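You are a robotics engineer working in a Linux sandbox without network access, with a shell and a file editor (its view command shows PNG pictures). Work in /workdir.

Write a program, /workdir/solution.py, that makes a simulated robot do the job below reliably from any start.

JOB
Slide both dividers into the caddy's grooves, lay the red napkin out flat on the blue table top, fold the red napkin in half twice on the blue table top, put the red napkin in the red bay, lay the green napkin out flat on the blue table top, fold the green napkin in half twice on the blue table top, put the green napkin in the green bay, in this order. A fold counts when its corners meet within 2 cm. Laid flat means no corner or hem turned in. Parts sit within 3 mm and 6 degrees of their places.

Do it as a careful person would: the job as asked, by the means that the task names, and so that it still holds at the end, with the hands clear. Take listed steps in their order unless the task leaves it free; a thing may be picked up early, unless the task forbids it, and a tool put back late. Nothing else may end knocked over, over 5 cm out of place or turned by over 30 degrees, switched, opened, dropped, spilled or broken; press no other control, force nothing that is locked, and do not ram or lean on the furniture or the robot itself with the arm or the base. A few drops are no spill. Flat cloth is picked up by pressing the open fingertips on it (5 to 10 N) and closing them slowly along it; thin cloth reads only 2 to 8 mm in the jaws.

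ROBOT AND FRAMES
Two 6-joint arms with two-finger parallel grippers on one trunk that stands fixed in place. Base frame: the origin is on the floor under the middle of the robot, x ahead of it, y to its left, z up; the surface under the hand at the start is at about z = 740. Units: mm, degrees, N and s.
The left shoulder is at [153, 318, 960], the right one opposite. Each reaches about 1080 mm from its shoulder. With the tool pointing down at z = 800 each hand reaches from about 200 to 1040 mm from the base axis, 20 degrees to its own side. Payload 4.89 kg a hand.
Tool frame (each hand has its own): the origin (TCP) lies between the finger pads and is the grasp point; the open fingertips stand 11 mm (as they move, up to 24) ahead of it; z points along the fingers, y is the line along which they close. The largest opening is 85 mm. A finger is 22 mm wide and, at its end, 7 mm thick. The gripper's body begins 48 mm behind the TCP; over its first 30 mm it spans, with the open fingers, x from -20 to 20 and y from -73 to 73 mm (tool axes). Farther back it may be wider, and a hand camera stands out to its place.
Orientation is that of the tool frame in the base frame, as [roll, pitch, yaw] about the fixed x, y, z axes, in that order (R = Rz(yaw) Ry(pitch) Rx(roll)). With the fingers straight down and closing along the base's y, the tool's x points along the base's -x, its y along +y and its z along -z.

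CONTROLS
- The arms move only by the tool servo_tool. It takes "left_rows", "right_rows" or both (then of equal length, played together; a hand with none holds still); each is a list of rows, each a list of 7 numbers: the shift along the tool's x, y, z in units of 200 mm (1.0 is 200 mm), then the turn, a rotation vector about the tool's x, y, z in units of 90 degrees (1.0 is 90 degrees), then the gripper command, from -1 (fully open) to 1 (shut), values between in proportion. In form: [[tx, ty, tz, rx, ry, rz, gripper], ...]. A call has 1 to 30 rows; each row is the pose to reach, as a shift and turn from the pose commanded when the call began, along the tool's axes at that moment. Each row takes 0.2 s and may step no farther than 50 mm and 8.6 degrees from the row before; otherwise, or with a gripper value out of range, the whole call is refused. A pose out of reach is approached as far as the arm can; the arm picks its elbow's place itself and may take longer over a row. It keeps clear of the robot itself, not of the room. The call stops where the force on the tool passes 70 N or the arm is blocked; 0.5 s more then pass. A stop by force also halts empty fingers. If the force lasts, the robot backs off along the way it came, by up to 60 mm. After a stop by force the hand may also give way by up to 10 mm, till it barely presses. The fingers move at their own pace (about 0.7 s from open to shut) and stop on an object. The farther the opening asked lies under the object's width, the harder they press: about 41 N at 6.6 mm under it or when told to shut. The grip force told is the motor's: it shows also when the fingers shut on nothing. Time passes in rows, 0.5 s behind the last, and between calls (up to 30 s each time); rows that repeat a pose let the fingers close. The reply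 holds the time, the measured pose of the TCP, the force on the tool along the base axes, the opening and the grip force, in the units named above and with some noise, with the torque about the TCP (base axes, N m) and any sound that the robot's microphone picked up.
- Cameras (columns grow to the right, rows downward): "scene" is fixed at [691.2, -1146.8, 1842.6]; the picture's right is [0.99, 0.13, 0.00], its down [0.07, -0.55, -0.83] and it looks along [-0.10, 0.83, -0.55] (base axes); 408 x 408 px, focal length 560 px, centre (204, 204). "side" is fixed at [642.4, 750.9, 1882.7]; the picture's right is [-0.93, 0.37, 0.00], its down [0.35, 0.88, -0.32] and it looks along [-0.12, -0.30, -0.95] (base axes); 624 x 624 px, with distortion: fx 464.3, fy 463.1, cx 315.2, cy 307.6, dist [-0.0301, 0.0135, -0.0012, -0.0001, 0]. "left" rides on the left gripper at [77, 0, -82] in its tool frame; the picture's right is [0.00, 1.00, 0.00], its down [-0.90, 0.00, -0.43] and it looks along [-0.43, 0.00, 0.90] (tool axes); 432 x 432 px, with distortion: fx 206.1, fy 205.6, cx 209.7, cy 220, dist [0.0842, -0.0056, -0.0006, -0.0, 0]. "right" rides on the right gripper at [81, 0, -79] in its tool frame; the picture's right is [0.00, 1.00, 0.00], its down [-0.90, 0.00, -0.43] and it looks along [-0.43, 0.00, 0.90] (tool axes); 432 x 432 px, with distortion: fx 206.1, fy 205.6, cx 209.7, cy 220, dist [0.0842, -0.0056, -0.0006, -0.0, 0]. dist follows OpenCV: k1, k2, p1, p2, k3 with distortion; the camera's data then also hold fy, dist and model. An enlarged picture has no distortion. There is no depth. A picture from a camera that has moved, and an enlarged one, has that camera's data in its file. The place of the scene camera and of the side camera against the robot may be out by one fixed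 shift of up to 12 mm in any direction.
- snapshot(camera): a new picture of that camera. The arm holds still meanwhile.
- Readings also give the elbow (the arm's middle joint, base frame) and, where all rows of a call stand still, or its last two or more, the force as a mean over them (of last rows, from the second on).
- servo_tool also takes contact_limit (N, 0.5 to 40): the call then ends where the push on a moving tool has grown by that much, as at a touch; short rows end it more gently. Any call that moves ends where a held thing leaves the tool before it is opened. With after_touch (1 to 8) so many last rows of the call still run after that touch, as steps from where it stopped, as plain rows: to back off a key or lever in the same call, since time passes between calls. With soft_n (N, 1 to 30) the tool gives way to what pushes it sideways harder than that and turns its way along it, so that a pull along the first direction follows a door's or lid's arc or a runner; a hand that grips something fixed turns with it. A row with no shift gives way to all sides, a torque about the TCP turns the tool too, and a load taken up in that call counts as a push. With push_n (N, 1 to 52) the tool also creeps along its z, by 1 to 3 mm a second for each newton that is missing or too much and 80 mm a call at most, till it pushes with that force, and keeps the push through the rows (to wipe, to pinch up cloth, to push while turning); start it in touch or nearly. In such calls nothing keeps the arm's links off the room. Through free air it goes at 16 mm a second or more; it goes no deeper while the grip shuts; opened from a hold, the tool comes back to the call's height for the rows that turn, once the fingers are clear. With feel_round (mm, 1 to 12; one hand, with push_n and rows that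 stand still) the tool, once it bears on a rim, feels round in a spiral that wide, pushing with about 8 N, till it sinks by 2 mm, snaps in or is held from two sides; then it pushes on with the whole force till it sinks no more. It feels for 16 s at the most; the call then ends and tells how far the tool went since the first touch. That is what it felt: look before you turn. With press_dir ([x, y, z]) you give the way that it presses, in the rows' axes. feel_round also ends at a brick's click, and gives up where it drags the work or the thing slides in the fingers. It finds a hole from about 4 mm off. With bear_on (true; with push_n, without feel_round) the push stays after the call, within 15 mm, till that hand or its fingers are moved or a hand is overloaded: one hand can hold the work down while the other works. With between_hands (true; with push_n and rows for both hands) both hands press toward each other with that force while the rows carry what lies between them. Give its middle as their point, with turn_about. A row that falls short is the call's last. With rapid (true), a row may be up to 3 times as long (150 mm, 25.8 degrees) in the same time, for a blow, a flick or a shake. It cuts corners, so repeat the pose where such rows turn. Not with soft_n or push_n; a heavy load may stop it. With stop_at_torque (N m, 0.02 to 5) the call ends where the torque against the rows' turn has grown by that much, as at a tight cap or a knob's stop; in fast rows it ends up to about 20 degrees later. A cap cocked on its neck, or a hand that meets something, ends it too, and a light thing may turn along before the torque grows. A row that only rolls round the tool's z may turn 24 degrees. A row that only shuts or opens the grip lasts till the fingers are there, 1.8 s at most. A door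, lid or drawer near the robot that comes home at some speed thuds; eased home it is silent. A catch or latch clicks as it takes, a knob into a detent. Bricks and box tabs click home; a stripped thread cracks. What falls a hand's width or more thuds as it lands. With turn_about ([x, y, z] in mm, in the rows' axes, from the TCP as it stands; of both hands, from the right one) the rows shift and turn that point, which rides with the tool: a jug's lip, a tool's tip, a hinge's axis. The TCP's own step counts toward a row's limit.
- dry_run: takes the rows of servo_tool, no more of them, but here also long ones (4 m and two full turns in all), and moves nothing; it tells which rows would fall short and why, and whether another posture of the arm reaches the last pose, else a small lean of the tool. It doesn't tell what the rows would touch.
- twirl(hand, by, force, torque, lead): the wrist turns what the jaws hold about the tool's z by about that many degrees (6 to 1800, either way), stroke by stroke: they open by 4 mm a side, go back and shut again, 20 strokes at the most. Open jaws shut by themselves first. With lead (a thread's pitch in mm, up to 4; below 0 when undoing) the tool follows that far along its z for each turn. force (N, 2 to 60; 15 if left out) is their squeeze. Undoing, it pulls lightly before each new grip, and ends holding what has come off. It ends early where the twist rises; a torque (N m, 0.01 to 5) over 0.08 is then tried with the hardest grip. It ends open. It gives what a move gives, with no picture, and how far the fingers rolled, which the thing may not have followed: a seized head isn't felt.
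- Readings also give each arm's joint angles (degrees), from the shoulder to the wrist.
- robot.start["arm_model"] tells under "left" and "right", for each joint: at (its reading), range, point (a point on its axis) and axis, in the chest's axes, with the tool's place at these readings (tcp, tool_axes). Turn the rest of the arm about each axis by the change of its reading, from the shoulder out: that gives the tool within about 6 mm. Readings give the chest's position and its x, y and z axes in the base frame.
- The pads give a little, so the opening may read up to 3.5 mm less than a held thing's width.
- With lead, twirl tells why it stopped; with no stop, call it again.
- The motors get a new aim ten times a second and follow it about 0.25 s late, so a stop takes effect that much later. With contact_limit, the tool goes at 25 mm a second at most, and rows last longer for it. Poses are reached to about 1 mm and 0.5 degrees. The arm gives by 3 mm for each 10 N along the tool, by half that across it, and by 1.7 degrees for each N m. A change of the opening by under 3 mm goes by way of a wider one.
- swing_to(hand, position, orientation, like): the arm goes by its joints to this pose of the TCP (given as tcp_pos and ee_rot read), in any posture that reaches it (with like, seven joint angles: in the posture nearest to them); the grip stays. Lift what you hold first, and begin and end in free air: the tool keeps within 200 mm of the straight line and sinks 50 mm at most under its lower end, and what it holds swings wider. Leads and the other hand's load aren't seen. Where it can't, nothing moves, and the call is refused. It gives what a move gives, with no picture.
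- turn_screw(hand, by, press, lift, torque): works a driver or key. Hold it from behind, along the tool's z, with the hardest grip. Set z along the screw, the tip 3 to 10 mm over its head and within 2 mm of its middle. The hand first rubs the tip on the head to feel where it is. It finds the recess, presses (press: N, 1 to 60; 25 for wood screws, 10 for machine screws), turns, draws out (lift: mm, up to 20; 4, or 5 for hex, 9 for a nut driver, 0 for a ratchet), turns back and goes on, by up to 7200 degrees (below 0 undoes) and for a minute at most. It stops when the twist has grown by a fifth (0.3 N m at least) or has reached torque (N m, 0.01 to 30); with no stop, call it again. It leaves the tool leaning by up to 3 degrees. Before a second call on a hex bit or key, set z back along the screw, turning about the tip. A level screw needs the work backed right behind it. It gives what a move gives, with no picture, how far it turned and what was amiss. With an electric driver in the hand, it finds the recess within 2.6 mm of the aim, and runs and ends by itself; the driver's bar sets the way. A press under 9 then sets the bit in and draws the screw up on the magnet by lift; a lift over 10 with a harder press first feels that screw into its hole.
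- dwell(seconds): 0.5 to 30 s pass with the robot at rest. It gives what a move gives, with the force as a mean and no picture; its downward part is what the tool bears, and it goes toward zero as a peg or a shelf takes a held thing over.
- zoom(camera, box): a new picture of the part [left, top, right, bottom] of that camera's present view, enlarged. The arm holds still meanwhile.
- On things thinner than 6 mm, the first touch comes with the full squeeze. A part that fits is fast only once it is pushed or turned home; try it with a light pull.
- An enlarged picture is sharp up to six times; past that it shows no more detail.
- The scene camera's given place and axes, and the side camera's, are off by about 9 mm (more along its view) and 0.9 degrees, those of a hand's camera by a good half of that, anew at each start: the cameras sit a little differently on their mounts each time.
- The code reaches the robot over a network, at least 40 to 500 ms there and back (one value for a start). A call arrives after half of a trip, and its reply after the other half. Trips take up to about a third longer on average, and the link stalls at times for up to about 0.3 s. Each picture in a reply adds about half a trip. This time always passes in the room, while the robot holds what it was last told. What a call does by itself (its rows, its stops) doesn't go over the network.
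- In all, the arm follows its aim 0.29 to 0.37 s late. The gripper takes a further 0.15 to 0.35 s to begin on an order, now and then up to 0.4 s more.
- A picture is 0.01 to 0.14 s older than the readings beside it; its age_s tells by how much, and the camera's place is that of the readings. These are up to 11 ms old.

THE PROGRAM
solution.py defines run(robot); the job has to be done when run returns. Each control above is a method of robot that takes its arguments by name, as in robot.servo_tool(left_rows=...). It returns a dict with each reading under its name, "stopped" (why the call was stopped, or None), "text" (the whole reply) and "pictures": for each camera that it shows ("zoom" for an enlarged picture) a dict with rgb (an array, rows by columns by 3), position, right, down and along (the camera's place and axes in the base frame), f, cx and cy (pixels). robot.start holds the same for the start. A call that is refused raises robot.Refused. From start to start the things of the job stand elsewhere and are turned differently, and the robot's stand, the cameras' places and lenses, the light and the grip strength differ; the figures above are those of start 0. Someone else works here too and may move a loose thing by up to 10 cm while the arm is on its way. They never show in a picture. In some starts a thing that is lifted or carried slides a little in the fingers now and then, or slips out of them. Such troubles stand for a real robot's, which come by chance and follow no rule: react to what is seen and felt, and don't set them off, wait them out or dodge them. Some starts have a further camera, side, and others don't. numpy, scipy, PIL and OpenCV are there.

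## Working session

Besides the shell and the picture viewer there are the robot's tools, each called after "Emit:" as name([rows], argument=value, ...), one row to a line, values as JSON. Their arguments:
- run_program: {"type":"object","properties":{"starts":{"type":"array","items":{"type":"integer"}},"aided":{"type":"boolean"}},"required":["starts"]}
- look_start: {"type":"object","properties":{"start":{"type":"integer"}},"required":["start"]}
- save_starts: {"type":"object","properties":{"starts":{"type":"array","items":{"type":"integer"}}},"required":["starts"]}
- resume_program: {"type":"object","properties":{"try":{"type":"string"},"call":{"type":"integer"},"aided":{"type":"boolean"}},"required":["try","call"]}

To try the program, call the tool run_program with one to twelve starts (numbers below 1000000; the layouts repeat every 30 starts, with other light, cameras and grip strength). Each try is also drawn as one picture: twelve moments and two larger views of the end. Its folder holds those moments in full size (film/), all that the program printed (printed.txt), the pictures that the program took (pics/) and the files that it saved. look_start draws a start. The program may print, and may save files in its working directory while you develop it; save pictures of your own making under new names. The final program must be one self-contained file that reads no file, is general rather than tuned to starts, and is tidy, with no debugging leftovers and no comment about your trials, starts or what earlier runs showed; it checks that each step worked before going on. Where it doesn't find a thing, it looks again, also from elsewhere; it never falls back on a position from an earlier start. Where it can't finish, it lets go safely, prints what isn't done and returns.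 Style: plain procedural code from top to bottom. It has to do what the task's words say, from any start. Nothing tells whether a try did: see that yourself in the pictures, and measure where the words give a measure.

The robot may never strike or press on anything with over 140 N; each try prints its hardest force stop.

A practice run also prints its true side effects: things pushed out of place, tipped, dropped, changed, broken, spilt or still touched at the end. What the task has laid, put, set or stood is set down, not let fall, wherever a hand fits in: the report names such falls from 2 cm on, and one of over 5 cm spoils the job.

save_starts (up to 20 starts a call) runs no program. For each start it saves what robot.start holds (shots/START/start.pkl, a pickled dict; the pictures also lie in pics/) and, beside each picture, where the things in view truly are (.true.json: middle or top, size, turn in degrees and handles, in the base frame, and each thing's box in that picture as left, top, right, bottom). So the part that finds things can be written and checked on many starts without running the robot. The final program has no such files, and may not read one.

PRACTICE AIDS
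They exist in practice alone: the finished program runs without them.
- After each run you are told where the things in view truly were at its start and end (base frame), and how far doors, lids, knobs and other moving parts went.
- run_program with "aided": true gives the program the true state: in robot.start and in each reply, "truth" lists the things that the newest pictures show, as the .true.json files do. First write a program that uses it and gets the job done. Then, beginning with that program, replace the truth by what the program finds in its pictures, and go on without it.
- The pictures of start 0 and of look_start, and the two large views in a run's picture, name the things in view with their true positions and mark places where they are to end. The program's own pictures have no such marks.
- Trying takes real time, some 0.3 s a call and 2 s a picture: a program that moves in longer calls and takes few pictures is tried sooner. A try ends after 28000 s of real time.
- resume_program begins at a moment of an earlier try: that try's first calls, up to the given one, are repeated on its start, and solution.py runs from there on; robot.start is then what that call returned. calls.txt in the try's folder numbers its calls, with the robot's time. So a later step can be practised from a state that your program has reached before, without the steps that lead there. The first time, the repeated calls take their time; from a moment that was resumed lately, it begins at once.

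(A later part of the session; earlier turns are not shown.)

```bash
cd /workdir; cat src/f_cloth.py src/g_handle.py
```

```text
# ---------------------------------------------------------------- seeing a napkin

NAPKIN, CHECK = 300, 11.5  # the side of a napkin and of one of its checks


def cloth_view(picture, colour, low, high, step=1.0):
    """A top view of the table with the mask and the outline of one napkin, or None if it is not there."""
    view = top_view(picture, low, high, world['z'] + 1, step)
    view['seen'] &= (view['pixels'][..., 1] < picture['fingers']) & on_table(view['places'], 2)
    view['seen'] &= cv2.remap(caddy_pixels(picture, 3), view['pixels'], None, cv2.INTER_NEAREST) == 0
    tint = felt_colour(view['rgb'], colour) * view['seen']
    dyed = ndimage.binary_opening(tint > 0.2, np.ones((int(4 / step), int(4 / step))))
    if dyed.sum() * step ** 2 < 500:
        return None
    mask = ((warmth(view) > 0.09) | (tint > 0.25)) & (tint > -0.25) & view['seen']
    mask &= ndimage.distance_transform_edt(~dyed) * step < 19
    mask = ndimage.binary_opening(ndimage.binary_fill_holes(ndimage.binary_closing(mask)))
    return with_outline(dict(view, picture=picture), largest(mask), colour)


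def with_outline(view, mask, colour):
    """Add to a top view what a napkin's mask tells, or return None if that is too small."""
    step = view['step']
    if mask.sum() * step ** 2 < 1000:
        return None
    view['mask'] = mask
    view['ink'] = -np.log(view['rgb'][..., 1 if colour == 'red' else 0] + 10)
    view['area'] = mask.sum() * step ** 2 / NAPKIN ** 2
    view['middle'] = view['places'][mask].mean(0)
    border = ndimage.gaussian_filter1d(outline(mask)[:, ::-1] * step + view['origin'], 1 / step, axis=0, mode='wrap')
    run = vec(0, np.cumsum(norm(np.diff(border, axis=0))))
    view['outline'] = np.stack([np.interp(np.arange(0, run[-1]), run, border[:, k]) for k in (0, 1)], 1)
    return view


def bay_view(picture, colour):
    """A top view of a bay with the outline of the cloth in it, or None."""
    middle = bay_middle(world['caddy'], colour)
    view = top_view(picture, middle[:2] - 130, middle[:2] + 130, middle[2] + 3)
    inside = beyond_edges(view['places'], colour, world['caddy']).max(-1) < -3
    pale = ndimage.binary_opening((felt_colour(view['rgb'], colour) < 0.4) & inside, iterations=2)
    return with_outline(view, largest(ndimage.binary_closing(pale, np.ones((17, 17)))), colour)


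def photo_from_above(hand, centre, size, yaw=0):
    """A picture of a square of the table."""
    height = max(size / 1.1, 240)
    place = vec(centre) + (77 - 0.19 * height) * towards(yaw)
    go(hand, to(z=max(aim[hand][2], world['z'] + 100)), to(place, world['z'] + height - 106, yaw, (0, 0), 85))
    return photo(hand, square(centre, size, world['z']))


def look(hand, colour, centre, size, yaw=0):
    """Look for a napkin on a square of the table."""
    return cloth_view(photo_from_above(hand, centre, size, yaw), colour, vec(centre) - size * 0.6, vec(centre) + size * 0.6)


def height_of(pictures, points):
    """How high the cloth lies over these points of the table, by matching its checks in two pictures."""
    heights, matches = np.arange(0, 20, 0.5), []
    greys = [cv2.GaussianBlur(picture['rgb'].astype(np.float32).mean(-1), (0, 0), 1) for picture in pictures]
    for height in heights:
        places = np.column_stack([points, np.full(len(points), world['z'] + height)])
        shades = [ndimage.map_coordinates(grey, project(picture, places).T[::-1], order=1) for grey, picture in zip(greys, pictures)]
        matches.append(np.corrcoef(shades)[0, 1])
    return heights[np.argmax(matches)]


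def fit_line(points):
    middle = points.mean(0)
    direction = np.linalg.svd(points - middle, full_matrices=False)[2][0]
    return middle, direction * np.sign(direction @ (points[-1] - points[0]))


def meeting_point(view, index, steps):
    """Where the outline's two straight stretches on either side of a point would meet, and their two directions."""
    border = view['outline']
    (p, one), (q, other) = (fit_line(border[(index + way * steps) % len(border)]) for way in (1, -1))
    if abs(cross(one, other)) < 0.75:
        return None, None
    return p + one * cross(q - p, other) / cross(one, other), np.array([one, other])


def hem_corner(view, near):
    """The corner that two long hems make about the point near, and by how much the cloth ends short of it."""
    tip, hems = meeting_point(view, np.argmin(norm(view['outline'] - near)), np.arange(38, 88))
    if tip is None:
        return None
    return dict(tip=tip, inward=heading(hems.sum(0)), short=norm(view['outline'] - tip).min(), skew=abs(hems[0] @ hems[1]))


def trueness(view, corner, along, inside):
    """To what share the checks run the way of a corner's hems at a place this far along its right and its left hem."""
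    hems = towards(corner['inward'] - 45), towards(corner['inward'] + 45)
    offsets = view['places'][view['mask']] - (corner['tip'] + along * hems[0] + inside * hems[1])
    weights = np.exp(-(norm(offsets) / 10) ** 2 / 2) + 1e-12
    ink = view['ink'][view['mask']] - np.average(view['ink'][view['mask']], weights=weights)
    waves = [np.average(ink * np.exp(1j * np.pi / CHECK * offsets @ hem), weights=weights) for hem in hems]
    return 2 * norm(np.abs(waves)) ** 2 / (np.average(ink ** 2, weights=weights) + 1e-9)


def sharp_bends(view, reach):
    """The points at which the outline, taken this far to either side, bends outward the most."""
    border = view['outline']
    before, after = np.roll(border, reach, 0) - border, np.roll(border, -reach, 0) - border
    sense = np.sign(cross(border, np.roll(border, -1, 0)).sum())
    angles = np.degrees(np.arctan2(cross(after, before) * sense, (before * after).sum(1))) % 360
    return np.flatnonzero((angles == ndimage.minimum_filter1d(angles, reach + 3, mode='wrap')) & (angles < 130))


def sound_pairs(view):
    """The pairs of neighbouring corners that lie spread out, each as left and right when at the far side."""
    corners = [hem_corner(view, view['outline'][index]) for index in sharp_bends(view, 70)]
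    corners = [dict(corner, true=trueness(view, corner, 42, 42)) for corner in corners if corner]
    corners = [corner for corner in corners if corner['short'] < 36 and corner['skew'] < 0.33 and corner['true'] > 0.4]
    for sharp in find_corners(view):
        for corner in corners:
            if sharp['score'] > 0.75 and norm(sharp['tip'] - corner['tip']) < 16:
                corner.update(tip=sharp['tip'], short=0)
    return [(left, right) for left in corners for right in corners
            if 265 < norm(left['tip'] - right['tip']) < 325
            and abs(wrap(heading(right['tip'] - left['tip']) - 45 - left['inward'])) < 20
            and abs(wrap(heading(left['tip'] - right['tip']) + 45 - right['inward'])) < 20]


def hem_lengths(view, corner):
    """How far the outline runs straight on from a corner, on its right and on its left."""
    lengths = []
    for turn in (-45, 45):
        offsets = view['outline'] - corner['tip']
        index = np.argmin(norm(offsets - 12 * towards(corner['inward'] + turn)))
        way = np.sign(norm(offsets[(index + 5) % len(offsets)]) - norm(offsets[index - 5]))
        run = offsets[(index + int(way or 1) * np.arange(280)) % len(offsets)]
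        bent = [abs(cross(unit(run[k] - run[0]), run[:k] - run[0])).max() > 2 + k / 60 for k in range(10, 280, 3)]
        lengths.append(norm(run[10 + 3 * np.argmax(bent + [True]) - 3]))
    return vec(lengths)


def match_checks(view, tip, hems):
    """How well the three by three checks at a tip match those at a napkin's corner."""
    first, second = np.meshgrid(*[(np.arange(12) + 0.5) / 4] * 2, indexing='ij')
    matches = []
    for sizes in np.dstack(np.meshgrid(*[CHECK * vec(0.78, 0.89, 1, 1.1)] * 2)).reshape(-1, 2, 1):
        ink = sample(view, view['ink'], tip + np.dstack([first, second]) @ (hems * sizes))
        for odd in ((0, 0), (0, 1), (1, 0), (1, 1)):
            pattern = (first.astype(int) + odd[0]) % 2 + (second.astype(int) + odd[1]) % 2
            matches.append(np.corrcoef(ink.ravel(), pattern.ravel())[0, 1])
    return max(matches)


def find_corners(view):
    """The napkin's own corners that lie free on the table, the surest first."""
    corners = []
    for index in sharp_bends(view, 12):
        fits = []
        for reach in (16, 30):
            tip, hems = meeting_point(view, index, np.arange(3, reach))
            if tip is not None and norm(tip - view['outline'][index]) < 6:
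                fits.append(dict(tip=tip, inward=heading(hems.sum(0)), score=match_checks(view, tip, hems)))
        corners += sorted(fits, key=lambda fit: -fit['score'])[:1]
    return sorted((corner for corner in corners if corner['score'] > 0.6), key=lambda corner: -corner['score'])


def fit_box(view, axis):
    """The napkin's outline as a box: its middle, its heading near axis, and its sizes along and across that."""
    axis = wrap(cv2.minAreaRect(view['outline'].astype(np.float32))[2], axis - 45, 90)
    axes = np.array([towards(axis), towards(axis + 90)])
    low, high = np.percentile(view['outline'] @ axes.T, [10, 90], axis=0)
    return (low + high) / 2 @ axes, axis, high - low


def stripe_waves(view):
    """Per axis of a spread napkin's box, the stripes as a complex wave; its phase tells how far they are shifted."""
    middle, axis, _ = view['box']
    inside = view['mask'] * 1.0
    level = ndimage.gaussian_filter(view['ink'] * inside, 12) / (ndimage.gaussian_filter(inside, 12) + 1e-6)
    carriers = [np.exp(-1j * np.pi / CHECK * (view['places'] - middle) @ towards(axis + turn)) for turn in (0, 90)]
    return [ndimage.gaussian_filter((view['ink'] - level) * inside * carrier, 10) for carrier in carriers]


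def rumple(view):
    """By what share the checks of a spread napkin are squeezed or skewed, at each place."""
    slopes = [np.angle(np.roll(wave, -1, k) / (wave + 1e-9)) * CHECK / np.pi for wave in stripe_waves(view) for k in (0, 1)]
    return norm(np.dstack(slopes)) * ndimage.binary_erosion(view['mask'], iterations=12)


def midline(view):
    """The two ends of the line between the checks that parts a flat napkin in half, the left one first."""
    middle, axis, sizes = view['box']
    along, across = towards(axis), towards(axis + 90)
    ahead, aside = (view['outline'] - middle) @ along, (view['outline'] - middle) @ across
    hems, inward = view['outline'][abs(aside) < 100], np.outer(-np.sign(ahead[abs(aside) < 100]), along)
    darker = (sample(view, view['ink'], hems + 7 * inward) - sample(view, view['ink'], hems + 18 * inward)) @ inward @ along
    wave, ends = stripe_waves(view)[0], []
    for side in (1, -1):
        hem = middle + np.median(aside[(abs(ahead) < 20) & (side * aside > 0)]) * across
        phase = np.angle(sample(view, wave, [hem - 20 * side * across])[0] * np.sign(darker) * -1j)
        ends.append(hem - phase * CHECK / np.pi * along)
    return ends


# ---------------------------------------------------------------- handling cloth

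def spot(point, yaw, slide=(0, 0)):
    """Where a pinch ends. With slide, one finger stays at the point and the other opens that way."""
    return vec(point), yaw, vec(slide)


def finger_path(place, openings, depth):
    """Waypoints that keep the fingertips this deep under the cloth's face while the opening changes."""
    point, yaw, slide = place
    return [to(point + slide * opening / 2, world['z'] + 1 - depth - tip_rise(opening), yaw, (0, 0), opening)
            for opening in openings]


def holds_cloth(*hands, least=0.5):
    return all(reading(hand, 'gripper_width') > least for hand in hands)


def hover(spots, opening, height=70):
    """Bring the open fingertips just over their spots. Returns whether they got there."""
    if move({hand: finger_path(place, [opening], -height) + finger_path(place, [opening], -10)
             for hand, place in spots.items()}):
        return False
    settle(*spots, within=1.0)
    return True


def press(spots, opening):
    """Press the fingertips on the cloth. Returns the depth at which each hand presses with about 7 N."""
    move({hand: finger_path(place, [opening], 2.5) for hand, place in spots.items()}, step=4.5)
    return {hand: 2.5 + np.clip((7 - reading(hand, 'force')[2]) / 2.5, -4, 2) for hand in spots}


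def sweep(spots, opening, end):
    """Press the open fingertips on the cloth and close them along it. Returns why they stopped."""
    depth = press(spots, opening)
    openings = np.linspace(opening, end, int((opening - end) / 5) + 1)
    stopped = move({hand: finger_path(place, openings, depth[hand]) for hand, place in spots.items()})
    trace('shut', {hand: (round(depth[hand], 1), reading(hand, 'force')[2], reading(hand, 'gripper_width'), reading(hand, 'grip_force')) for hand in spots})
    return stopped


def tighten(hands, stopped=None):
    """Shut again the hands whose grip has not come to its full force."""
    for _ in range(2):
        loose = [hand for hand in hands if stopped or reading(hand, 'grip_force') < 15]
        if loose:
            stopped = go_all(loose, to(opening=4), to(opening=0), to(), to())
            trace('again', {hand: (reading(hand, 'gripper_width'), reading(hand, 'grip_force')) for hand in loose})


def pinch(spots, opening, tries=3):
    """Pinch the cloth up at a spot for each hand. Returns whether every hand has cloth."""
    for height in (70, 20, 20)[:tries]:
        if not hover(spots, opening, height):
            return False
        tighten(spots, sweep(spots, opening, 0))
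        spots = {hand: place for hand, place in spots.items() if not holds_cloth(hand, least=1.0)}
        if not spots:
            return True
        go_all(spots, to(opening=opening), to(by=(0, 0, 20)))
        opening += 6
    return False


def shove(start, way, opening):
    """Press on cloth with the fingertips and slide it from one spot through others. Returns whether that went well."""
    if not hover({'left': start}, opening):
        return False
    depth = press({'left': start}, opening)['left']
    go('left', *finger_path(start, [opening], depth))
    stopped = go('left', *[finger_path(place, [opening], depth)[0] for place in way], to(), step=14)
    go('left', to(by=(0, 0, 15)), step=15)
    go('left', to(z=world['z'] + 65))
    return not stopped


def carry(ways, step):
    """Move hands that hold cloth. Returns whether they got there and still hold it."""
    stopped = move(ways, step=step)
    trace('carried', {hand: (aim[hand][:3].round().tolist(), reading(hand, 'gripper_width')) for hand in ways})
    return not stopped and holds_cloth(*ways)


def abreast(gap, *poses):
    """Ways for both hands side by side. A pose is the middle, the height, the heading from right to left and a lean."""
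    return {hand: [to(vec(middle) + side * gap / 2 * towards(axis), world['z'] + height, axis - 90 - 90 * side, lean or (0, 0))
                   for middle, height, axis, *lean in poses] for hand, side in (('left', 1), ('right', -1))}


def smooth_out(slides, opening, pull=0):
    """Undo a pinch: open the fingers on the table, with the inner one still, so that the cloth is spread again."""
    spots = {hand: spot(aim[hand][:2], aim[hand][3], slide) for hand, slide in slides.items()}
    move({hand: finger_path(place, [0], 1.5) for hand, place in spots.items()}, step=3)
    move({hand: finger_path(place, np.repeat(np.arange(6, opening + 1, 6), 2), 2) for hand, place in spots.items()})
    if pull:
        go_all(slides, to(by=(pull, 0, 0)), step=6)
    go_all(slides, to(by=(0, 0, 12)), to(by=(0, 0, 60)), step=15)


def trail(hand, length=390, twist=0):
    """Lift the cloth that one hand holds clear of the table and draw it out along it. Returns whether it still holds."""
    z = world['z']
    start, bearing, yaw = (vec(410, 240), 44, twist - 45) if hand == 'left' else (vec(760, 240), 152, 62)
    clear = vec(max(aim[hand][0], 430), np.clip(aim[hand][1], 260, 520))
    lift = [to(z=max(aim[hand][2], z + 160)), to(clear, z + length + 55, lean=(0, 0)), to(start, z + length + 45, yaw), *[to()] * 4]
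    lay = [to(start + ahead * towards(bearing), z + height)
           for ahead, height in ((8, length), (length - 10, 40), (length + (44 if hand == 'left' else 0), 6))]
    return carry({hand: lift}, 40) and carry({hand: lay}, 35)


def set_free(hand, twist=0):
    """Set a trailed corner down so that its tip falls ahead of the hand, and undo the pinch."""
    ahead = aim[hand][3] + 90
    go(hand, to(z=world['z'] + 80), to(aim[hand][:2] - 60 * towards(ahead - twist), world['z'] + 6), step=15)
    smooth_out({hand: towards(ahead)}, 42)


def put_down():
    """Lay whatever cloth the hands hold on the table, let go of it and rise clear."""
    holding = [hand for hand in HANDS if aim[hand][6] < 5 and holds_cloth(hand, least=0.3)]
    lifted = [hand for hand in holding if aim[hand][2] > world['z'] + 25 or not on_table(aim[hand][:2], 60)]
    trace('put down', holding, lifted)
    if lifted and not all(on_table(aim[hand][:2], 60) for hand in holding):
        go_all(HANDS, to(z=world['z'] + 340), to(by=(140, 0, 0), lean=(0, 0)), step=30)
    for hand in HANDS:
        if [hand] != lifted[:1]:
            go(hand, to(opening=40), to(), to(z=max(aim[hand][2], world['z'] + 130)))
            if lifted:
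                park(hand)
    if lifted:
        if trail(lifted[0]):
            set_free(lifted[0])
        go(lifted[0], to(opening=40), to(), to(z=max(aim[lifted[0]][2], world['z'] + 130)))
    park('right')
```

```bash
cd /workdir; cat src/h_napkin.py
```

```text
# ---------------------------------------------------------------- laying a napkin out

LANE = 365  # the napkins are laid out along this line, clear of the caddy


def find_napkin(colour):
    """Find a napkin on the table and look at it closely. Returns the view, or None."""
    for attempt in range(3):
        view = survey(attempt)
        view = view and cloth_view(view['picture'], colour, *world['table'], 2.0)
        if view:
            low, high = view['outline'].min(0), view['outline'].max(0)
            view = look('left', colour, (low + high) / 2, (high - low).max() + 80)
        if view:
            return view
    return None


def corner_spot(hand, corner, inset, far=True):
    """A pinch across a corner's diagonal in which the inner finger stays this far from the tip."""
    point = corner['tip'] + inset * towards(corner['inward'])
    yaw = corner['inward'] + (90 if (hand == 'left') == far else -90)
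    return spot(point, wrist_yaw(hand, point, yaw), -towards(corner['inward']))


def cramped(corner):
    """Whether a corner lies too near to the left shoulder for that hand to press steadily."""
    return norm(corner['tip'] + 45 * towards(corner['inward']) - SHOULDER['left'][:2]) < 425


def far_end(view, origin):
    """The corner of the napkin that is farthest from a point, with the lengths of its hems that lie free."""
    tip = view['outline'][np.argmax(norm(view['outline'] - origin))]
    for corner in find_corners(view):
        if norm(corner['tip'] - tip) < 25 and corner['score'] > 0.75:
            return dict(corner, hems=hem_lengths(view, corner))
    near = view['mask'] & (norm(view['places'] - tip) < 60)
    return dict(tip=tip, inward=heading(view['places'][near].mean(0) - tip), hems=vec(0, 0))


def first_corner(view):
    """The corner that lies most freely, or else the point of the heap that is farthest from the robot."""
    corners = [dict(corner, hems=hem_lengths(view, corner)) for corner in find_corners(view) if corner['score'] > 0.74]
    return max([corner for corner in corners if corner['hems'].min() > 35 and not cramped(corner)],
               key=lambda corner: min(corner['hems'].min(), 100) / 100 + trueness(view, corner, 35, 35) + corner['score'],
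               default=far_end(view, SHOULDER['left'][:2]))


def draw_out(colour, corner):
    """Draw a corner out from under the folds of the heap. Returns it where it lies then, or None."""
    inward = towards(corner['inward'])
    start = corner['tip'] + 30 * inward
    end = np.clip(start - V.get('draw', 70) * inward, world['table'][0] + (70, 330), world['table'][1] - 70)
    yaw = wrist_yaw('left', start, corner['inward'] + 90)
    shove(spot(start, yaw), [spot(end, yaw)], 4)
    view = look('left', colour, end + 60 * inward, 320)
    show('drawn', view)
    corners = [other for other in find_corners(view) if norm(other['tip'] - end + 30 * inward) < 25] if view else []
    return dict(corners[0], hems=hem_lengths(view, corners[0])) if corners else None


def first_hold(corner):
    """Where to take a corner: how far along its right and its left hem, and how much the fingers turn from its diagonal."""
    right, left = corner['hems']
    if V.get('grab'):
        return V.pop('grab')
    if max(right, left) > 88:
        return (58, 18, -45) if right > left + 15 else (16, 52, 45)
    return (62, 22, 0) if right > 50 else (40, 40, 0)


def find_tail(colour, corner):
    """Trail the napkin from one corner after another until it lies at full length. Returns its far end, or None."""
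    for attempt in range(3):
        along, inside, twist = first_hold(corner)
        length = norm(vec(NAPKIN - along, NAPKIN - inside)) - 21
        point = corner['tip'] + along * towards(corner['inward'] - 45) + inside * towards(corner['inward'] + 45)
        trace('note', f'g{along}/{inside}/{twist}')
        if not pinch({'left': spot(point, wrist_yaw('left', point, corner['inward'] + 90 + twist))}, 36, 2):
            return None
        spins = V.pop('spins', None)
        for count, twist in enumerate(spins or (twist, 180, -90)):
            view = trail('left', length, twist) and look('right', colour, (500, 290), 360, 45)
            if not view:
                return None
            show('kite', view)
            corner = far_end(view, aim['left'][:2])
            found = norm(corner['tip'] - aim['left'][:2])
            trace('note', 'w%d L%d' % (twist, found), corner['hems'].round())
            if found > length - 35 and (corner['hems'].min() > 30 and not spins or count == 2) or attempt == count == 2:
                return dict(corner, gap=np.clip(found, 230, length) - 66, twist=twist)
            park('right')
        set_free('left', twist)
    return None


def find_apex(colour, tail):
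    """Take the tail too and lay the napkin down as a triangle. Returns the corner at its top, or None."""
    z, half = world['z'], tail['gap'] / 2
    if not pinch({'right': corner_spot('right', tail, 76)}, 52):
        return None
    if not carry({'left': [to(by=(-15, -25, 100)), to((760, 310 + half), z + 260, tail['twist']), to((760, 330 + half))],
                  'right': [to(z=z + 100), to((760, 330 - half), z + 260, 0)]}, 35):
        return None
    for x, y, height in ((770, 330, 260), (770, 330, 228), (725, 330, 197), (500, 335, 150), (450, 340, 100), (400, 345, 20), (385, 345, 6)):
        if not carry({'left': [to((x, y + half), z + height)], 'right': [to((x, y - half), z + height)]}, 30):
            return None
    go('left', to(opening=30), to(by=(0, 0, 60)))
    view = look('left', colour, (505, 380), 360)
    show('triangle', view)
    if not view:
        return None
    top = view['outline'][np.argmax(view['outline'][:, 0])]
    apexes = [corner for corner in find_corners(view) if corner['score'] > 0.7 and corner['tip'][0] > top[0] - 35]
    apexes = sorted(apexes, key=lambda apex: -apex['tip'][int(tail['twist'] > 0)]) + [hem_corner(view, top)]
    apexes = [apex for apex in apexes if apex and 150 < norm(apex['tip'] - aim['right'][:2]) < 310]
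    trace('apexes', apexes)
    return apexes[0] if apexes else None


def take_apex(apex):
    """Pinch the corner at the triangle's top, without the layer that may lie under it."""
    if not pinch({'left': corner_spot('left', apex, 67)}, 42):
        return False
    if holds_cloth('left', least=2.8):
        smooth_out({'left': -towards(apex['inward'])}, 42)
        return pinch({'left': corner_spot('left', apex, 50)}, 30)
    return True


def lay_out(gap, far):
    """Hang the napkin from two corners and draw it over the table, so that these end at its far side or at its near side."""
    z, edge = world['z'], world['table'][0][0]
    turn, start = (45, 400) if far else (135, 720)
    between = aim['left'][:2] - aim['right'][:2]
    halfway = aim['right'][:2] + np.clip(norm(between), 180, gap - 6) * towards((heading(between) + 90) / 2)
    if not carry({'left': [to(halfway, z + 125), to((start, LANE + gap / 2), z + 320, -turn)],
                  'right': [to(z=z + 125), to((start, LANE - gap / 2), z + 320, turn)]}, 35):
        return False
    if far:
        way = (-45, 320, -25), (-40, 130, -25), (50, 90, -20), (265, 60, 0), (365, 50, 0), (415, 33, 0), (415, 6, 0)
    else:
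        way = (440, 320, 0), (435, 275, 0), (325, 225, 0), (175, 60, 0), (125, 33, 0), (125, 6, 0)
    if not carry({hand: [to((edge + ahead, LANE + side * gap / 2), z + height, lean=(lean, 0)) for ahead, height, lean in way]
                  for hand, side in (('left', 1), ('right', -1))}, 30):
        return False
    smooth_out({'left': towards(turn), 'right': towards(-turn)}, 58, 10 if far else -10)
    return True


def spread_out(colour, view):
    """Starting from one free corner, get hold of the opposite one, then of one beside that, and lay the napkin out."""
    corner = first_corner(view)
    trace('note', 'hems%s t%.2f/%.2f' % (corner['hems'].round(), trueness(view, corner, 30, 60), trueness(view, corner, 60, 30)))
    if corner['hems'].max() > 0 and max(trueness(view, corner, 30, 60), trueness(view, corner, 60, 30)) < 0.42:
        corner = draw_out(colour, corner)
    tail = corner and find_tail(colour, corner)
    apex = tail and find_apex(colour, tail)
    if tail and not apex and aim['left'][6] > 5:
        park('left')
        go('right', to(z=world['z'] + 160))
    return bool(apex) and take_apex(apex) and lay_out(196, far=True)


def is_far(pair):
    return pair[0]['tip'][1] > pair[1]['tip'][1]


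def handy_pairs(view):
    """The sound pairs of corners that lie side by side before the robot, the best first."""
    pairs = [pair for pair in sound_pairs(view) if abs(unit(pair[0]['tip'] - pair[1]['tip'])[0]) < 0.65]
    return sorted(pairs, key=lambda pair: sum(max(corner['short'], 8) / 20 - min(corner['true'], 0.6) + cramped(corner)
                                              for corner in pair) - 0.1 * is_far(pair))


def lay_again(pair, opening):
    """Take the spread napkin by two corners and lay it out anew."""
    far = is_far(pair)
    trace('note', 'FAR' if far else 'NEAR')
    spots = {hand: corner_spot(hand, corner, opening + 25, far) for hand, corner in zip(HANDS, pair if far else pair[::-1])}
    move({hand: [to(point + (0, 30 if hand == 'left' else -30), world['z'] + 200, yaw)] for hand, (point, yaw, _) in spots.items()})
    return pinch(spots, opening) and lay_out(244 - opening, far)


def uncurl(corner, lowest):
    """Take a corner that stands up and bend its crease the other way. Returns whether there was such a corner."""
    z, inward = world['z'], towards(corner['inward'])
    hinge = corner['tip'] + max(corner['short'], 12) * inward
    yaw = wrap(corner['inward'] - 90, -90, 180)
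    go('left', to(hinge + 8 * inward, z + 70, yaw, (0, 0), 44), to(z=z + 35))
    settle('left', within=0.7)
    go('left', to(z=z + 3 - tip_rise(44)), step=8)
    go('left', to(hinge + inward, z + 3, opening=0), to(), to(), to(), step=2)
    caught = holds_cloth('left')
    trace('uncurl', '%s^%s' % (reading('left', 'gripper_width'), lowest))
    if caught:
        arc = [to(hinge + ahead * inward, z + height) for ahead, height in ((20, 32), (45, 42), (75, 25))]
        go('left', *arc, to(hinge + 85 * inward, z + lowest), to(), *arc[::-1], to(opening=24), to(), to(hinge - 15 * inward), step=10)
    go('left', to(z=z + 60))
    return caught


def iron_out(corner):
    """Hold the cloth with one fingertip and stroke a corner that is turned up outward with the other."""
    inward = towards(corner['inward'])
    point = corner['tip'] + (30 + 2 * corner['short']) * inward
    place = spot(point, wrap(corner['inward'] - 90, -90, 180), -inward)
    if hover({'left': place}, 4):
        openings = np.arange(4, min(32 + 2 * corner['short'], 85), 3)
        go('left', *finger_path(place, [4], 1.5), step=4)
        go('left', *[dict(waypoint, lean=V.get('iron', 2) * -inward) for waypoint in finger_path(place, openings, 1)], to(), to())
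        go('left', to(by=(0, 0, 40), lean=(0, 0)), step=15)
    trace('note', 'I')


def stroke_down(corner, height):
    """Come down on a corner that is turned under while moving inward, so that its tip falls outward."""
    z, inward = world['z'], towards(corner['inward'])
    top = corner['tip'] + (corner['short'] + 4) * inward
    go('left', to(top - 12 * inward, z + 70, wrap(corner['inward'], -90, 180), (0, 0), 6), to(z=z + height + 8))
    settle('left', within=0.7)
    go('left', to(top, z + height), to(top + 18 * inward, z + 0.75 * height), to(top + 40 * inward, z - 1), step=3)
    go('left', to(top + 5 * inward), to(by=(0, 0, 40)), step=8)
    trace('note', 'S')


def hem_height(view, corner):
    """How high the two hems lie just behind a corner that ends short."""
    go('left', to(by=vec(90 * towards(wrap(corner['inward'] + 90, 90 if corner['tip'][0] > 600 else -90, 180)), 0)))
    pictures = view['picture'], photo('left', square(corner['tip'] + 30 * towards(corner['inward']), 140, world['z']))
    show('side', view)
    along, inside = np.mgrid[0:24, 3:12].reshape(2, -1, 1)
    return np.mean([height_of(pictures, corner['tip'] + (along + 1.6 * corner['short']) * towards(corner['inward'] + turn)
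                              + inside * towards(corner['inward'] - turn)) for turn in (-45, 45)])


def mend_corner(colour, corner, tries):
    """Look at a corner of the spread napkin from above and turn it out if need be. Returns it as it lies then, or None."""
    near, inward, strokes = corner['tip'], corner['inward'], 0
    for attempt in range(tries + 1):
        view = look('left', colour, near + 46 * towards(inward), 240, wrist_yaw('left', near, inward))
        corner = view and hem_corner(view, near)
        show('corner', view); trace('corner', corner)
        if not corner or not 7 < corner['short'] < 42 or attempt == tries:
            break
        height = hem_height(view, corner)
        trace('note', 'h%.1f' % height)
        if height > 4.9:
            stroke_down(corner, height + 3)
        elif strokes:
            uncurl(corner, (8, 4, 2)[min(strokes - 1, 2)])
        else:
            iron_out(corner)
        strokes += height <= 4.9
    return corner


def is_box(view, axis, sizes, over, under, fill=0.93):
    """Whether the napkin's outline fills a box of about these sizes."""
    view['box'] = box = fit_box(view, axis)
    trace('box', box, view['area'] * NAPKIN ** 2 / np.prod(box[2]))
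    fits = ((box[2] < vec(sizes) + over) & (box[2] > vec(sizes) - under)).all()
    return fits and view['area'] * NAPKIN ** 2 > fill * np.prod(box[2])


def box_corners(view, *turns):
    """Corners of the box round a spread napkin, by the headings that lead inward from them."""
    middle, axis, sizes = view['box']
    return [dict(tip=middle - norm(sizes) / 2 * towards(axis + turn), inward=axis + turn) for turn in turns]


def is_smooth(view):
    """Whether the napkin lies open in the lane as a square without ridges."""
    square = is_box(view, 0, (NAPKIN, NAPKIN), 15, 12) and view['area'] > 0.96
    trace('note', 'r%d' % ((rumple(view) > 0.15).sum() / 100))
    middle, axis, _ = view['box']
    return square and (rumple(view) > 0.15).sum() < 4500 and abs(axis) < 15 and (abs(middle - (595, LANE)) < (85, 45)).all()


def lay_flat(colour):
    """Lay a napkin out flat. Returns a view of it, or None."""
    again = 0
    for attempt in range(V.get('tries', 14)):
        view = find_napkin(colour)
        show('heap' if not view or view['area'] < 0.7 else 'laid', view)
        if not view:
            return None
        if is_smooth(view):
            corners = [mend_corner(colour, corner, 3) for corner in box_corners(view, -45, 45, 135, -135)]
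            view = look('left', colour, view['box'][0], 400)
            show('flat', view)
            if not view:
                continue
            if is_smooth(view) and all(corner and corner['short'] < 11.5 for corner in corners):
                return view
        pairs = handy_pairs(view) if again < 4 else []
        if pairs:
            laid = lay_again(pairs[again // 2 % len(pairs)], 42 if view['area'] > 0.62 else 32)
        else:
            laid = spread_out(colour, view)
        again = again + 1 if pairs else 0
        if not laid:
            put_down()
    return None
```

```bash
cd /workdir; cat src/i_fold.py; cat /tmp/t.py; cat mock.py; cat brief.py; cat st.py; cat seq.py
```

```text
# ---------------------------------------------------------------- folding and stowing

BENCH = 735  # along this line the left hand can lie low beside the table's edge


def fold_once(colour, view):
    """Pinch the flat napkin up along its middle and lay it over. Returns a view of the strip, or None."""
    left, right = midline(view)
    axis = heading(left - right)
    left, right = left - 14 * towards(axis), right + 14 * towards(axis)
    trace('fold 1 at', left, right)
    if not pinch({'left': spot(left, axis - 180), 'right': spot(right, axis)}, 36, 1):
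        return None
    gap, edge = norm(left - right), world['table'][0][0]
    if not carry(abreast(gap, ((left + right) / 2, 165, axis), ((edge - 30, LANE), 165, 90, -25, 0)), 25):
        return None
    state('hang 1')
    way = [((edge + ahead, LANE), height, 90, -25, 0) for ahead, height in ((-20, 30), (15, 18), (185, 12), (265, 12), (285, 9))]
    if not carry(abreast(gap, *way), 18):
        return None
    go_all(HANDS, to(opening=20, by=(0, 0, 4)), to(), to(by=(8, 0, 3)), to(by=(25, 0, 2)), to(by=(5, 0, 50)), step=8)
    park('right')
    view = look('left', colour, (edge + 230, LANE), 380)
    show('strip', view); state('strip')
    return view if view and is_box(view, 90, (NAPKIN + 6, NAPKIN / 2 + 5), 9, 14) else None


def release(hand):
    """Open a leaning hand a little and draw it back along its fingers."""
    back = -told[hand][1][:, 2]
    go(hand, to(opening=16), to(), to(), to(by=30 * back), step=6)
    go(hand, to(by=40 * back), to(z=world['z'] + 130, lean=(0, 0)))


def clamp(point, least):
    """With the hand lying low beside the table, bring one finger up under the cloth's end and shut the other on it."""
    z, lean = world['z'], 60
    along, across = towards(lean - 90), towards(lean)

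    def lower_tip_at(ahead, height, opening):
        x, height = vec(point[0] + ahead, z + height) + tip_rise(opening) * along + opening / 2 * across
        return to((x, point[1]), height, opening=opening)

    stopped = go('left', to(z=z + 170, opening=80), to(point - (50, 0), z + 150, 90, (0, 0)), to(z=z + 80, lean=(lean, 0)),
                 lower_tip_at(-70, -45, 80), lower_tip_at(-10, -45, 80))
    if not stopped:
        settle('left', within=1.0)
        stopped = go('left', lower_tip_at(0, -38, 80), lower_tip_at(0, 1, 50), step=6, contact_limit=12)
    state('lifted')
    if not stopped:
        tighten(['left'], go('left', to(), *[lower_tip_at(0, 1, opening) for opening in range(42, -1, -7)], to(), to(), to()))
    state('clamped')
    trace('note', 's%s' % reading('left', 'gripper_width'))
    if not stopped and least < reading('left', 'gripper_width') < 14:
        return True
    go('left', to(opening=max(aim['left'][6], 40)), to(), to(), to(by=(-60, 0, 0)), step=8)
    go('left', to(z=z + 170, lean=(0, 0)))
    return False


def align_strip(colour, goal):
    """Shove the strip till it lies straight at the goal, one end over the table's edge. Returns a view of it, or None."""
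    for attempt in range(5):
        view = look('left', colour, goal + (20, 0), 360)
        show('along', view); state('along')
        if not view or not is_box(view, 0, (NAPKIN - 30, NAPKIN / 2 + 8), (60, 20), (60, 20), 0.85):
            break
        middle, axis, sizes = view['box']
        middle, bent = middle + (sizes[0] - NAPKIN - 6) / 2 * towards(axis), (rumple(view) > 0.15).sum()
        trace('note', 'a%d r%d' % (axis, bent / 100), (middle - goal).round())
        if bent > 9000 and attempt < 2:
            end = middle + 105 * towards(axis)
            shove(spot(end, axis), [spot(vec(min(end[0] + 35, goal[0] + 135), end[1]), axis / 2)], 84)
        elif abs(axis) > 5 or (abs(middle - goal) > (8, 18)).any():
            shove(spot(middle - 40 * towards(axis), axis - 90), [spot(goal - (40, 0), -90)], 84)
        else:
            return view
    return None


def hem_offset(view, ahead):
    """How far the strip's left hem lies from its middle line, at a place this far along it."""
    middle, axis, _ = view['box']
    offsets = view['outline'] - middle
    near = abs(offsets @ towards(axis) - ahead) < 20
    return np.percentile(offsets[near] @ towards(axis + 90), 75) - 3


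def fold_twice(colour, view):
    """Slide the strip's end over the table's edge, take it there and lay it on the other end. Returns a view of the packet."""
    z, edge, inset = world['z'], world['table'][0][0], 58
    middle, axis, _ = view['box']
    goal = vec(edge + 127, BENCH + inset - NAPKIN / 4)
    way = (548, LANE + 20), (500, 490), goal + (18, -100), goal + (10, 0), goal
    shove(spot(middle, axis - 90), [spot(place, -90) for place in way], 84)
    for _ in range(3):
        view = align_strip(colour, goal)
        if not view:
            return None
        middle, axis, sizes = view['box']
        along, across = towards(axis), towards(axis + 90)
        corner = middle + (sizes[0] / 2 - 3) * along + hem_offset(view, 105) * across
        point = middle + (hem_offset(view, -105) - inset) * across
        point += (edge - 7 - point[0]) / along[0] * along
        trace('turn', corner, point, axis, sizes)
        if not clamp(point, 1.3):
            continue
        end = corner - (NAPKIN + 7 - (corner - point) @ along) * along - inset * across
        way = [to(point + part * (end - point), z + rise, 90 + 2 * axis * part, (lean, 0))
               for part, rise, lean in ((0.06, 45, 55), (0.2, 90, 35), (0.45, 122, 5), (0.72, 105, -20), (0.92, 58, -35), (1, 22, -35))]
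        if all(carry({'left': [waypoint]}, 15) for waypoint in way):
            release('left')
        else:
            go('left', to(opening=40), to(), to(z=z + 170, lean=(0, 0)))
        view = look('left', colour, corner - 75 * (along + across), 260)
        show('packet', view); state('packet')
        if view and is_packet(view, 0):
            return view
    return None


def is_packet(view, axis, fill=0.96):
    return is_box(view, axis, (NAPKIN / 2 + 5, NAPKIN / 2 + 5), 11, 11, fill)


def align_packet(colour, goal):
    """Shove the packet till its four corners jut out over the table's edge. Returns whether they do."""
    for _ in range(3):
        view = look('left', colour, goal, 260)
        show('edge', view); state('shoved')
        if not view or not is_packet(view, 45, 0.85):
            break
        middle, axis, _ = view['box']
        trace('note', 'a%d' % axis, (middle - goal).round())
        if abs(axis - 45) < 8 and (abs(middle - goal) < (7, 10)).all():
            return True
        shove(spot(middle, axis + 135), [spot(goal, 180)], 64)
    return False


def lay_in_bay(colour, point, length):
    """Lift the clamped packet off the table and lay it in its bay. Returns whether it stayed in the hand till then."""
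    z, inward = world['z'], towards(0)
    arc = [to(point + length * (1 - towards(pitch)[0]) * inward, z + length * towards(pitch)[1], lean=(90 - pitch) * inward)
           for pitch in (32, 48, 65)]
    turn = wrap(world['caddy'][3], -90, 180)
    far = bay_middle(world['caddy'], colour)[:2] + 110 * towards(turn - 45)
    way = [to(far - back * length * towards(turn - 45), z + 8 + max(height * length, 20), turn + 45, 30 * back * towards(turn - 45))
           for back, height in ((0, 1.35), (0, 1.35), (0, 1), (0.19, 0.9), (0.43, 0.7), (0.67, 0.45), (0.86, 0.24), (0.96, 0))]
    if not (carry({'left': [*arc, to(point + length * inward, z + length + 70, lean=(0, 0))]}, 25)
            and carry({'left': [to((far[0], 330)), *way[:2]]}, 30) and carry({'left': way[2:]}, 15)):
        return False
    state('in')
    release('left')
    return True


def lies_in_bay(colour):
    """Look into a bay. Returns a view of the folded napkin in it, or None."""
    view = bay_view(photo_from_above('left', bay_middle(world['caddy'], colour)[:2], 260), colour)
    show('bay', None); state('bay')
    return view if view and is_box(view, wrap(world['caddy'][3], -90, 180), (NAPKIN / 2 + 5,) * 2, 22, 14, 0.92) else None


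def pat_down(view):
    """Press the folded napkin's four corners flat in the bay."""
    corner, = box_corners(view, -45)
    go('left', to(corner['tip'] + 17 * towards(corner['inward']), world['z'] + 90, corner['inward'], opening=0))
    go('left', to(z=world['caddy'][2] + 25))
    go('left', to(z=world['caddy'][2]), step=4, contact_limit=5)
    go('left', to(), to(), to(by=(0, 0, 20)), step=8)
    go('left', to(z=world['z'] + 130))


def stow(colour, view):
    """Take the folded napkin by its four corners and lay it in its bay. Returns whether it lies there."""
    point, diagonal, bite = vec(world['table'][0][0] - 7, BENCH), NAPKIN / 2 * np.sqrt(2), 30
    check_caddy()
    trace('caddy', world['caddy'])
    corner, = box_corners(view, -135)
    start, yaw = corner['tip'] + 89 * towards(corner['inward']), corner['inward'] + 180
    way = [spot(point + offset, 180) for offset in ((120, -20), (95, 0), (55, 0))]
    shove(spot(start, yaw), [spot(start - (50, 0), yaw), *way], 64)
    for _ in range(3):
        if not align_packet(colour, point + (diagonal / 2 - bite, 0)):
            break
        if clamp(point, 2.5):
            view = lay_in_bay(colour, point, diagonal - bite) and lies_in_bay(colour)
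            if view:
                pat_down(view)
            return bool(view and lies_in_bay(colour))
    return False


def fish_out(colour):
    """If a napkin lies in or on the caddy, pinch it up and lay it on the table."""
    for shift in (0, 25, -25):
        view = caddy_view()
        tint = felt_colour(view['rgb'], colour)
        checks = ndimage.binary_opening((tint > 0.12) & (tint < 0.5) & view['seen'] & (beyond_caddy(view['places']) < 0), np.ones((3, 3)))
        checks &= ndimage.maximum_filter(view['rgb'][..., 2] > 0.75 * view['rgb'][..., 1], 5) & ndimage.maximum_filter(abs(tint) < 0.08, 13)
        trace('note', 'fish%d' % checks.sum())
        if checks.sum() < 250:
            return
        middle = np.median(view['places'][checks], axis=0)
        bay = min((bay_middle(world['caddy'], other)[:2] for other in SIDE), key=lambda place: norm(place - middle))
        go('left', to(bay + np.clip(middle + shift - bay, -35, 35), world['z'] + 110, -90, opening=56))
        go('left', to(z=world['caddy'][2] - 1 - tip_rise(56)), step=5, contact_limit=6)
        go('left', *[to(z=aim['left'][2] + tip_rise(56) - tip_rise(opening), opening=opening) for opening in range(50, -1, -5)], to(), to())
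        if holds_cloth('left'):
            go('left', to(z=world['z'] + 430), step=20)
        put_down()


def fold_and_stow(colour):
    """Lay a napkin out, fold it twice and put it in its bay, from the beginning again if a step fails."""
    for _ in range(V.get('rounds', 4)):
        view = lay_flat(colour)
        if not view and not find_napkin(colour):
            fish_out(colour)
        view = view and fold_once(colour, view)
        view = view and fold_twice(colour, view)
        if view and stow(colour, view):
            return True
        put_down()
        if view:
            fish_out(colour)
    return False


exec(open('/workdir/mock.py').read())
print(find_bearings(), world['caddy'], world['table'], robot.t)
robot.bars=[]; robot.held=2
for colour,poly in (('red',(490,680,-11,130,170)),('green',(740,660,8,130,170))):
    V['colour']=colour; robot.polys=[poly+(colour,)]
    view=find_napkin(colour); c=first_corner(view); print(c, first_hold(c)); print(draw_out(colour,c))
    _look=look
    def look(hand,colour,centre,size,yaw=0):
        if size!=320: robot.polys=[(500,330,0,130,130,colour)] if hand=='right' else [(405,345,45,250,250,colour)]
        return _look(hand,colour,centre,size,yaw)
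    print(spread_out(colour,view), robot.t); look=_look
    for a in (3,30,-40):
        robot.polys=[(552,367,a,300,300,colour)]; view=find_napkin(colour); print(is_smooth(view), len(sound_pairs(view)))
        for pair in sound_pairs(view): print(round(turn_needed(pair)), lay_again(colour,view,pair), robot.t)
    robot.polys=[(552,367,3,300,300,colour)]; view=lay_flat(colour); print(bool(view))
    robot.polys=[(478,367,-2,150,300,colour)]; view=fold_once(colour,view); print(bool(view),robot.t)
    robot.polys=[(452,720,1,300,150,colour)]; print(bool(turn_over(colour,view)), robot.t)
"""Kinematic mock: runs solution.py's motion code with a drawn planar scene; reports row limits and reach."""
import sys, os, pickle, numpy as np, cv2
from scipy.spatial.transform import Rotation as R
sys.path.insert(0, '/workdir'); import kin
class Mock:
    class Refused(Exception): pass
    def __init__(s):
        s.start = pickle.load(open('/workdir/shots/0/start.pkl', 'rb')); s.t = 0; s.pose = {}; s.q = {}; s.w = {}; s.held = 2.0; s.cam = {}; s.polys = []; s.bars = [(576, 360, -58, 0), (692, 323, -92, 0)]; s.ik = True
        for h in ('left', 'right'):
            s.pose[h] = (np.array(s.start[h+'_tcp_pos'], float), R.from_euler('xyz', s.start[h+'_ee_rot'], degrees=True).as_matrix()); s.q[h] = np.array(s.start[h+'_joint angles']); s.w[h] = 85
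            p = s.start['pictures'][h]; P, A = s.pose[h]; s.cam[h] = (A.T@(np.array(p['position'])-P), A.T@np.array([p['right'], p['down'], p['along']]).T)
    def reply(s, stopped=None):
        r = dict(clock=s.t, text='', stopped=stopped, pictures={})
        for h, (P, A) in s.pose.items():
            r.update({h+'_tcp_pos': P.tolist(), h+'_ee_rot': R.from_matrix(A).as_euler('xyz', degrees=True).tolist(), h+'_force': [0, 0, 7], h+'_ft_torque': [0, 0, 0], h+'_gripper_width': max(s.w[h], s.held), h+'_grip_force': 41, h+'_joint angles': s.q[h].tolist()})
        return r
    def dwell(s, seconds): s.t += seconds; return s.reply()
    def servo_tool(s, left_rows=None, right_rows=None, **o):
        for h, rows in (('left', left_rows), ('right', right_rows)):
            if not rows: continue
            assert len(rows) <= 30
            P0, A0 = s.pose[h]; bad = None
            for i, r in enumerate(rows):
                P = P0+A0@np.array(r[:3])*200; A = A0@R.from_rotvec(np.array(r[3:6])*90, degrees=True).as_matrix()
                assert np.linalg.norm(P-s.pose[h][0]) <= 50 and R.from_matrix(A.T@s.pose[h][1]).magnitude() <= np.radians(8.6), (h, i)
                s.pose[h] = P, A; s.w[h] = (1-r[6])*42.5
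                if s.ik and (i % 3 == 0 or i == len(rows)-1):
                    s.q[h], e, pts = kin.ik(h, P, A, s.q[h])
                    if e > 3 or abs(s.q[h][6]) > 168: bad = (h, round(s.t), P.round(), s.q[h].round(), round(e, 1))
            if bad: print('REACH', *bad)
        if left_rows and right_rows: assert len(left_rows) == len(right_rows)
        s.t += 0.2*len(left_rows or right_rows)+0.8
        return s.reply()
    def zoom(s, camera, box):
        P, A = s.pose[camera]; C, B = P+A@s.cam[camera][0], A@s.cam[camera][1]; k = 432/(box[2]-box[0]); f = 206*k; cx, cy = (210-box[0])*k, (220-box[1])*k
        u, v = np.meshgrid(np.arange(432)+.5, np.arange(432)+.5); d = np.dstack([(u-cx)/f, (v-cy)/f, np.ones_like(u)])@B.T
        def at(z): return C[:2]+d[..., :2]*(z-C[2])/d[..., 2:]
        im = np.full((432, 432, 3), (190, 130, 80), np.uint8); p = at(740)
        im[((p > (329, -92)) & (p < (887, 852))).all(-1)] = (110, 140, 165)
        p = at(746)-(589, 45); im[(abs(p) < (230, 108)).all(-1)] = (170, 120, 70)
        m = (abs(p[..., 0]) > 34.4) & (abs(p) < (217.7, 95.6)).all(-1); im[m & (p[..., 0] < 0)] = (190, 60, 55); im[m & (p[..., 0] > 0)] = (70, 130, 70)
        for x, y, a, lying in s.bars:
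            p = (at(750 if lying else 792)-(x, y))@R.from_euler('z', a, degrees=True).as_matrix()[:2, :2]; im[(abs(p) < (99, 26 if lying else 5)).all(-1)] = (215, 170, 115)
        for x, y, a, sx, sy, col in s.polys:
            p = (at(741)-(x, y))@R.from_euler('z', a, degrees=True).as_matrix()[:2, :2]+(sx/2, sy/2); m = ((p > 0) & (p < (sx, sy))).all(-1); n = ((p//11.54) % 2).sum(-1).astype(int)
            im[m] = np.array({'red': [(235, 220, 205), (220, 175, 160), (190, 80, 70)], 'green': [(235, 225, 205), (180, 195, 165), (85, 135, 80)]}[col])[n[m]]
        s.t += 0.5
        return dict(pictures=dict(zoom=dict(rgb=cv2.GaussianBlur(im, (0, 0), .6), position=C, right=B[:, 0], down=B[:, 1], along=B[:, 2], f=f, cx=cx, cy=cy)))
os.chdir('/tmp'); exec(open('/workdir/solution.py').read())
robot = Mock(); begin(robot)
import sys,re,glob,numpy as np
starts=sys.argv[2:] or sorted((int(d.split('start')[1]) for d in glob.glob(f'/workdir/runs/{sys.argv[1]}_start*')))
for s in starts:
    on=False; out=[]
    L=open(f'/workdir/runs/{sys.argv[1]}_start{s}/log.txt').read().split('\n')
    for i,l in enumerate(L):
        if l.startswith('VARIANT'): on=True; out.append(f'\n#{s}'+re.findall(r"'colour': '(\w)",l)[0]); continue
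        if not on: continue
        m=re.match(r'(\d+) \[\d+\] (.*)',l)
        if 'STOP' in l: out.append('STOP:'+('slip' if 'left the tool' in l else 'force' if 'force on' in l else 'reach '+''.join((re.findall(r'(\w+) hand out.*?\(row \d+: ([^(;]*)',l)+[('?',)])[0])[:30] if 'reach' in l else l[:60]))
        st=re.match(r'STATE \d+ (strip|packet|bay) (\[\[.*\]\]) ([\d.]+)',l)
        if st:
            c=np.array(eval(st[2])); d=np.sort(np.linalg.norm(c[:,None]-c,axis=2)[np.triu_indices(4,1)])
            out.append('<%d,%d>'%(d[0],d[1]) if st[1]=='strip' else '<<%d>>'%d[-1])
        if not m: continue
        t=m[2]
        if t.startswith('VIEW'):
            n=t.split()[1]
            if 'corner' not in n: out.append(('\n     ' if 'heap' in n and not out[-1].startswith('\n') else '')+n[:7]+(f'@{m[1]}' if 'heap' in n or 'strip' in n else '')+':'+t.split()[2].lstrip('0'))
        elif t.startswith('corner'): out.append('c%s'%(round(float(re.findall(r"'short': ([\d.]+)",t)[0])) if 'short' in t else 'None'))
        elif t.startswith('uncurl'): out.append('U'+t.split()[1])
        elif t.startswith('rubbed'): out.append('R')
        elif t.startswith('note'): out.append(t[5:])
        elif t.startswith('shut'):
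            w=[x.split(', ')[2] for x in re.findall(r'\((.*?)\)',t)]
            if float(w[0])<15: out.append('p'+'/'.join(w))
        elif t.startswith('put down'): out.append('PUT')
    print(' '.join(out)[1:])
import sys,re,glob,numpy as np
starts=sys.argv[2:] or sorted((int(d.split('start')[1]) for d in glob.glob(f'/workdir/runs/{sys.argv[1]}_start*')))
for s in starts:
    for l in open(f'/workdir/runs/{sys.argv[1]}_start{s}/log.txt'):
        if l.startswith('VARIANT'): v=eval(l[8:]); head=f"#{s}{v['colour'][0]} "+str({k:v[k] for k in v if k not in('cap','tries','colour','tri','grab')})
        m=re.match(r'STATE (\d+) (.*?) (\[\[.*\]\]) ([\d.]+) ([\d.]+) (.*)',l)
        if m:
            if head: print(head); head=None
            c=np.array(eval(m[3])); c[:,2]-=741
            print('  %-8s'%m[2], ' '.join('%3d,%3d,%-3d'%tuple(p) for p in c), m[4] if float(m[4])<200 else '', m[6])
"""seq.py cols half px run:start:names ... : chosen VIEW moments"""
import sys; A=sys.argv[:]; sys.argv=['x']; __name__='m'; exec(open('/workdir/views.py').read())
ims=[]
for a in A[4:]:
    run,s,names=a.split(':')
    for n in names.split(','): ims+=[draw(f,int(A[2]),int(A[3])) for f in sorted(glob.glob(f'/workdir/runs/{run}_start{s}/*{n}*.pkl'))]
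save('a.png',tile(ims,int(A[1])))
```

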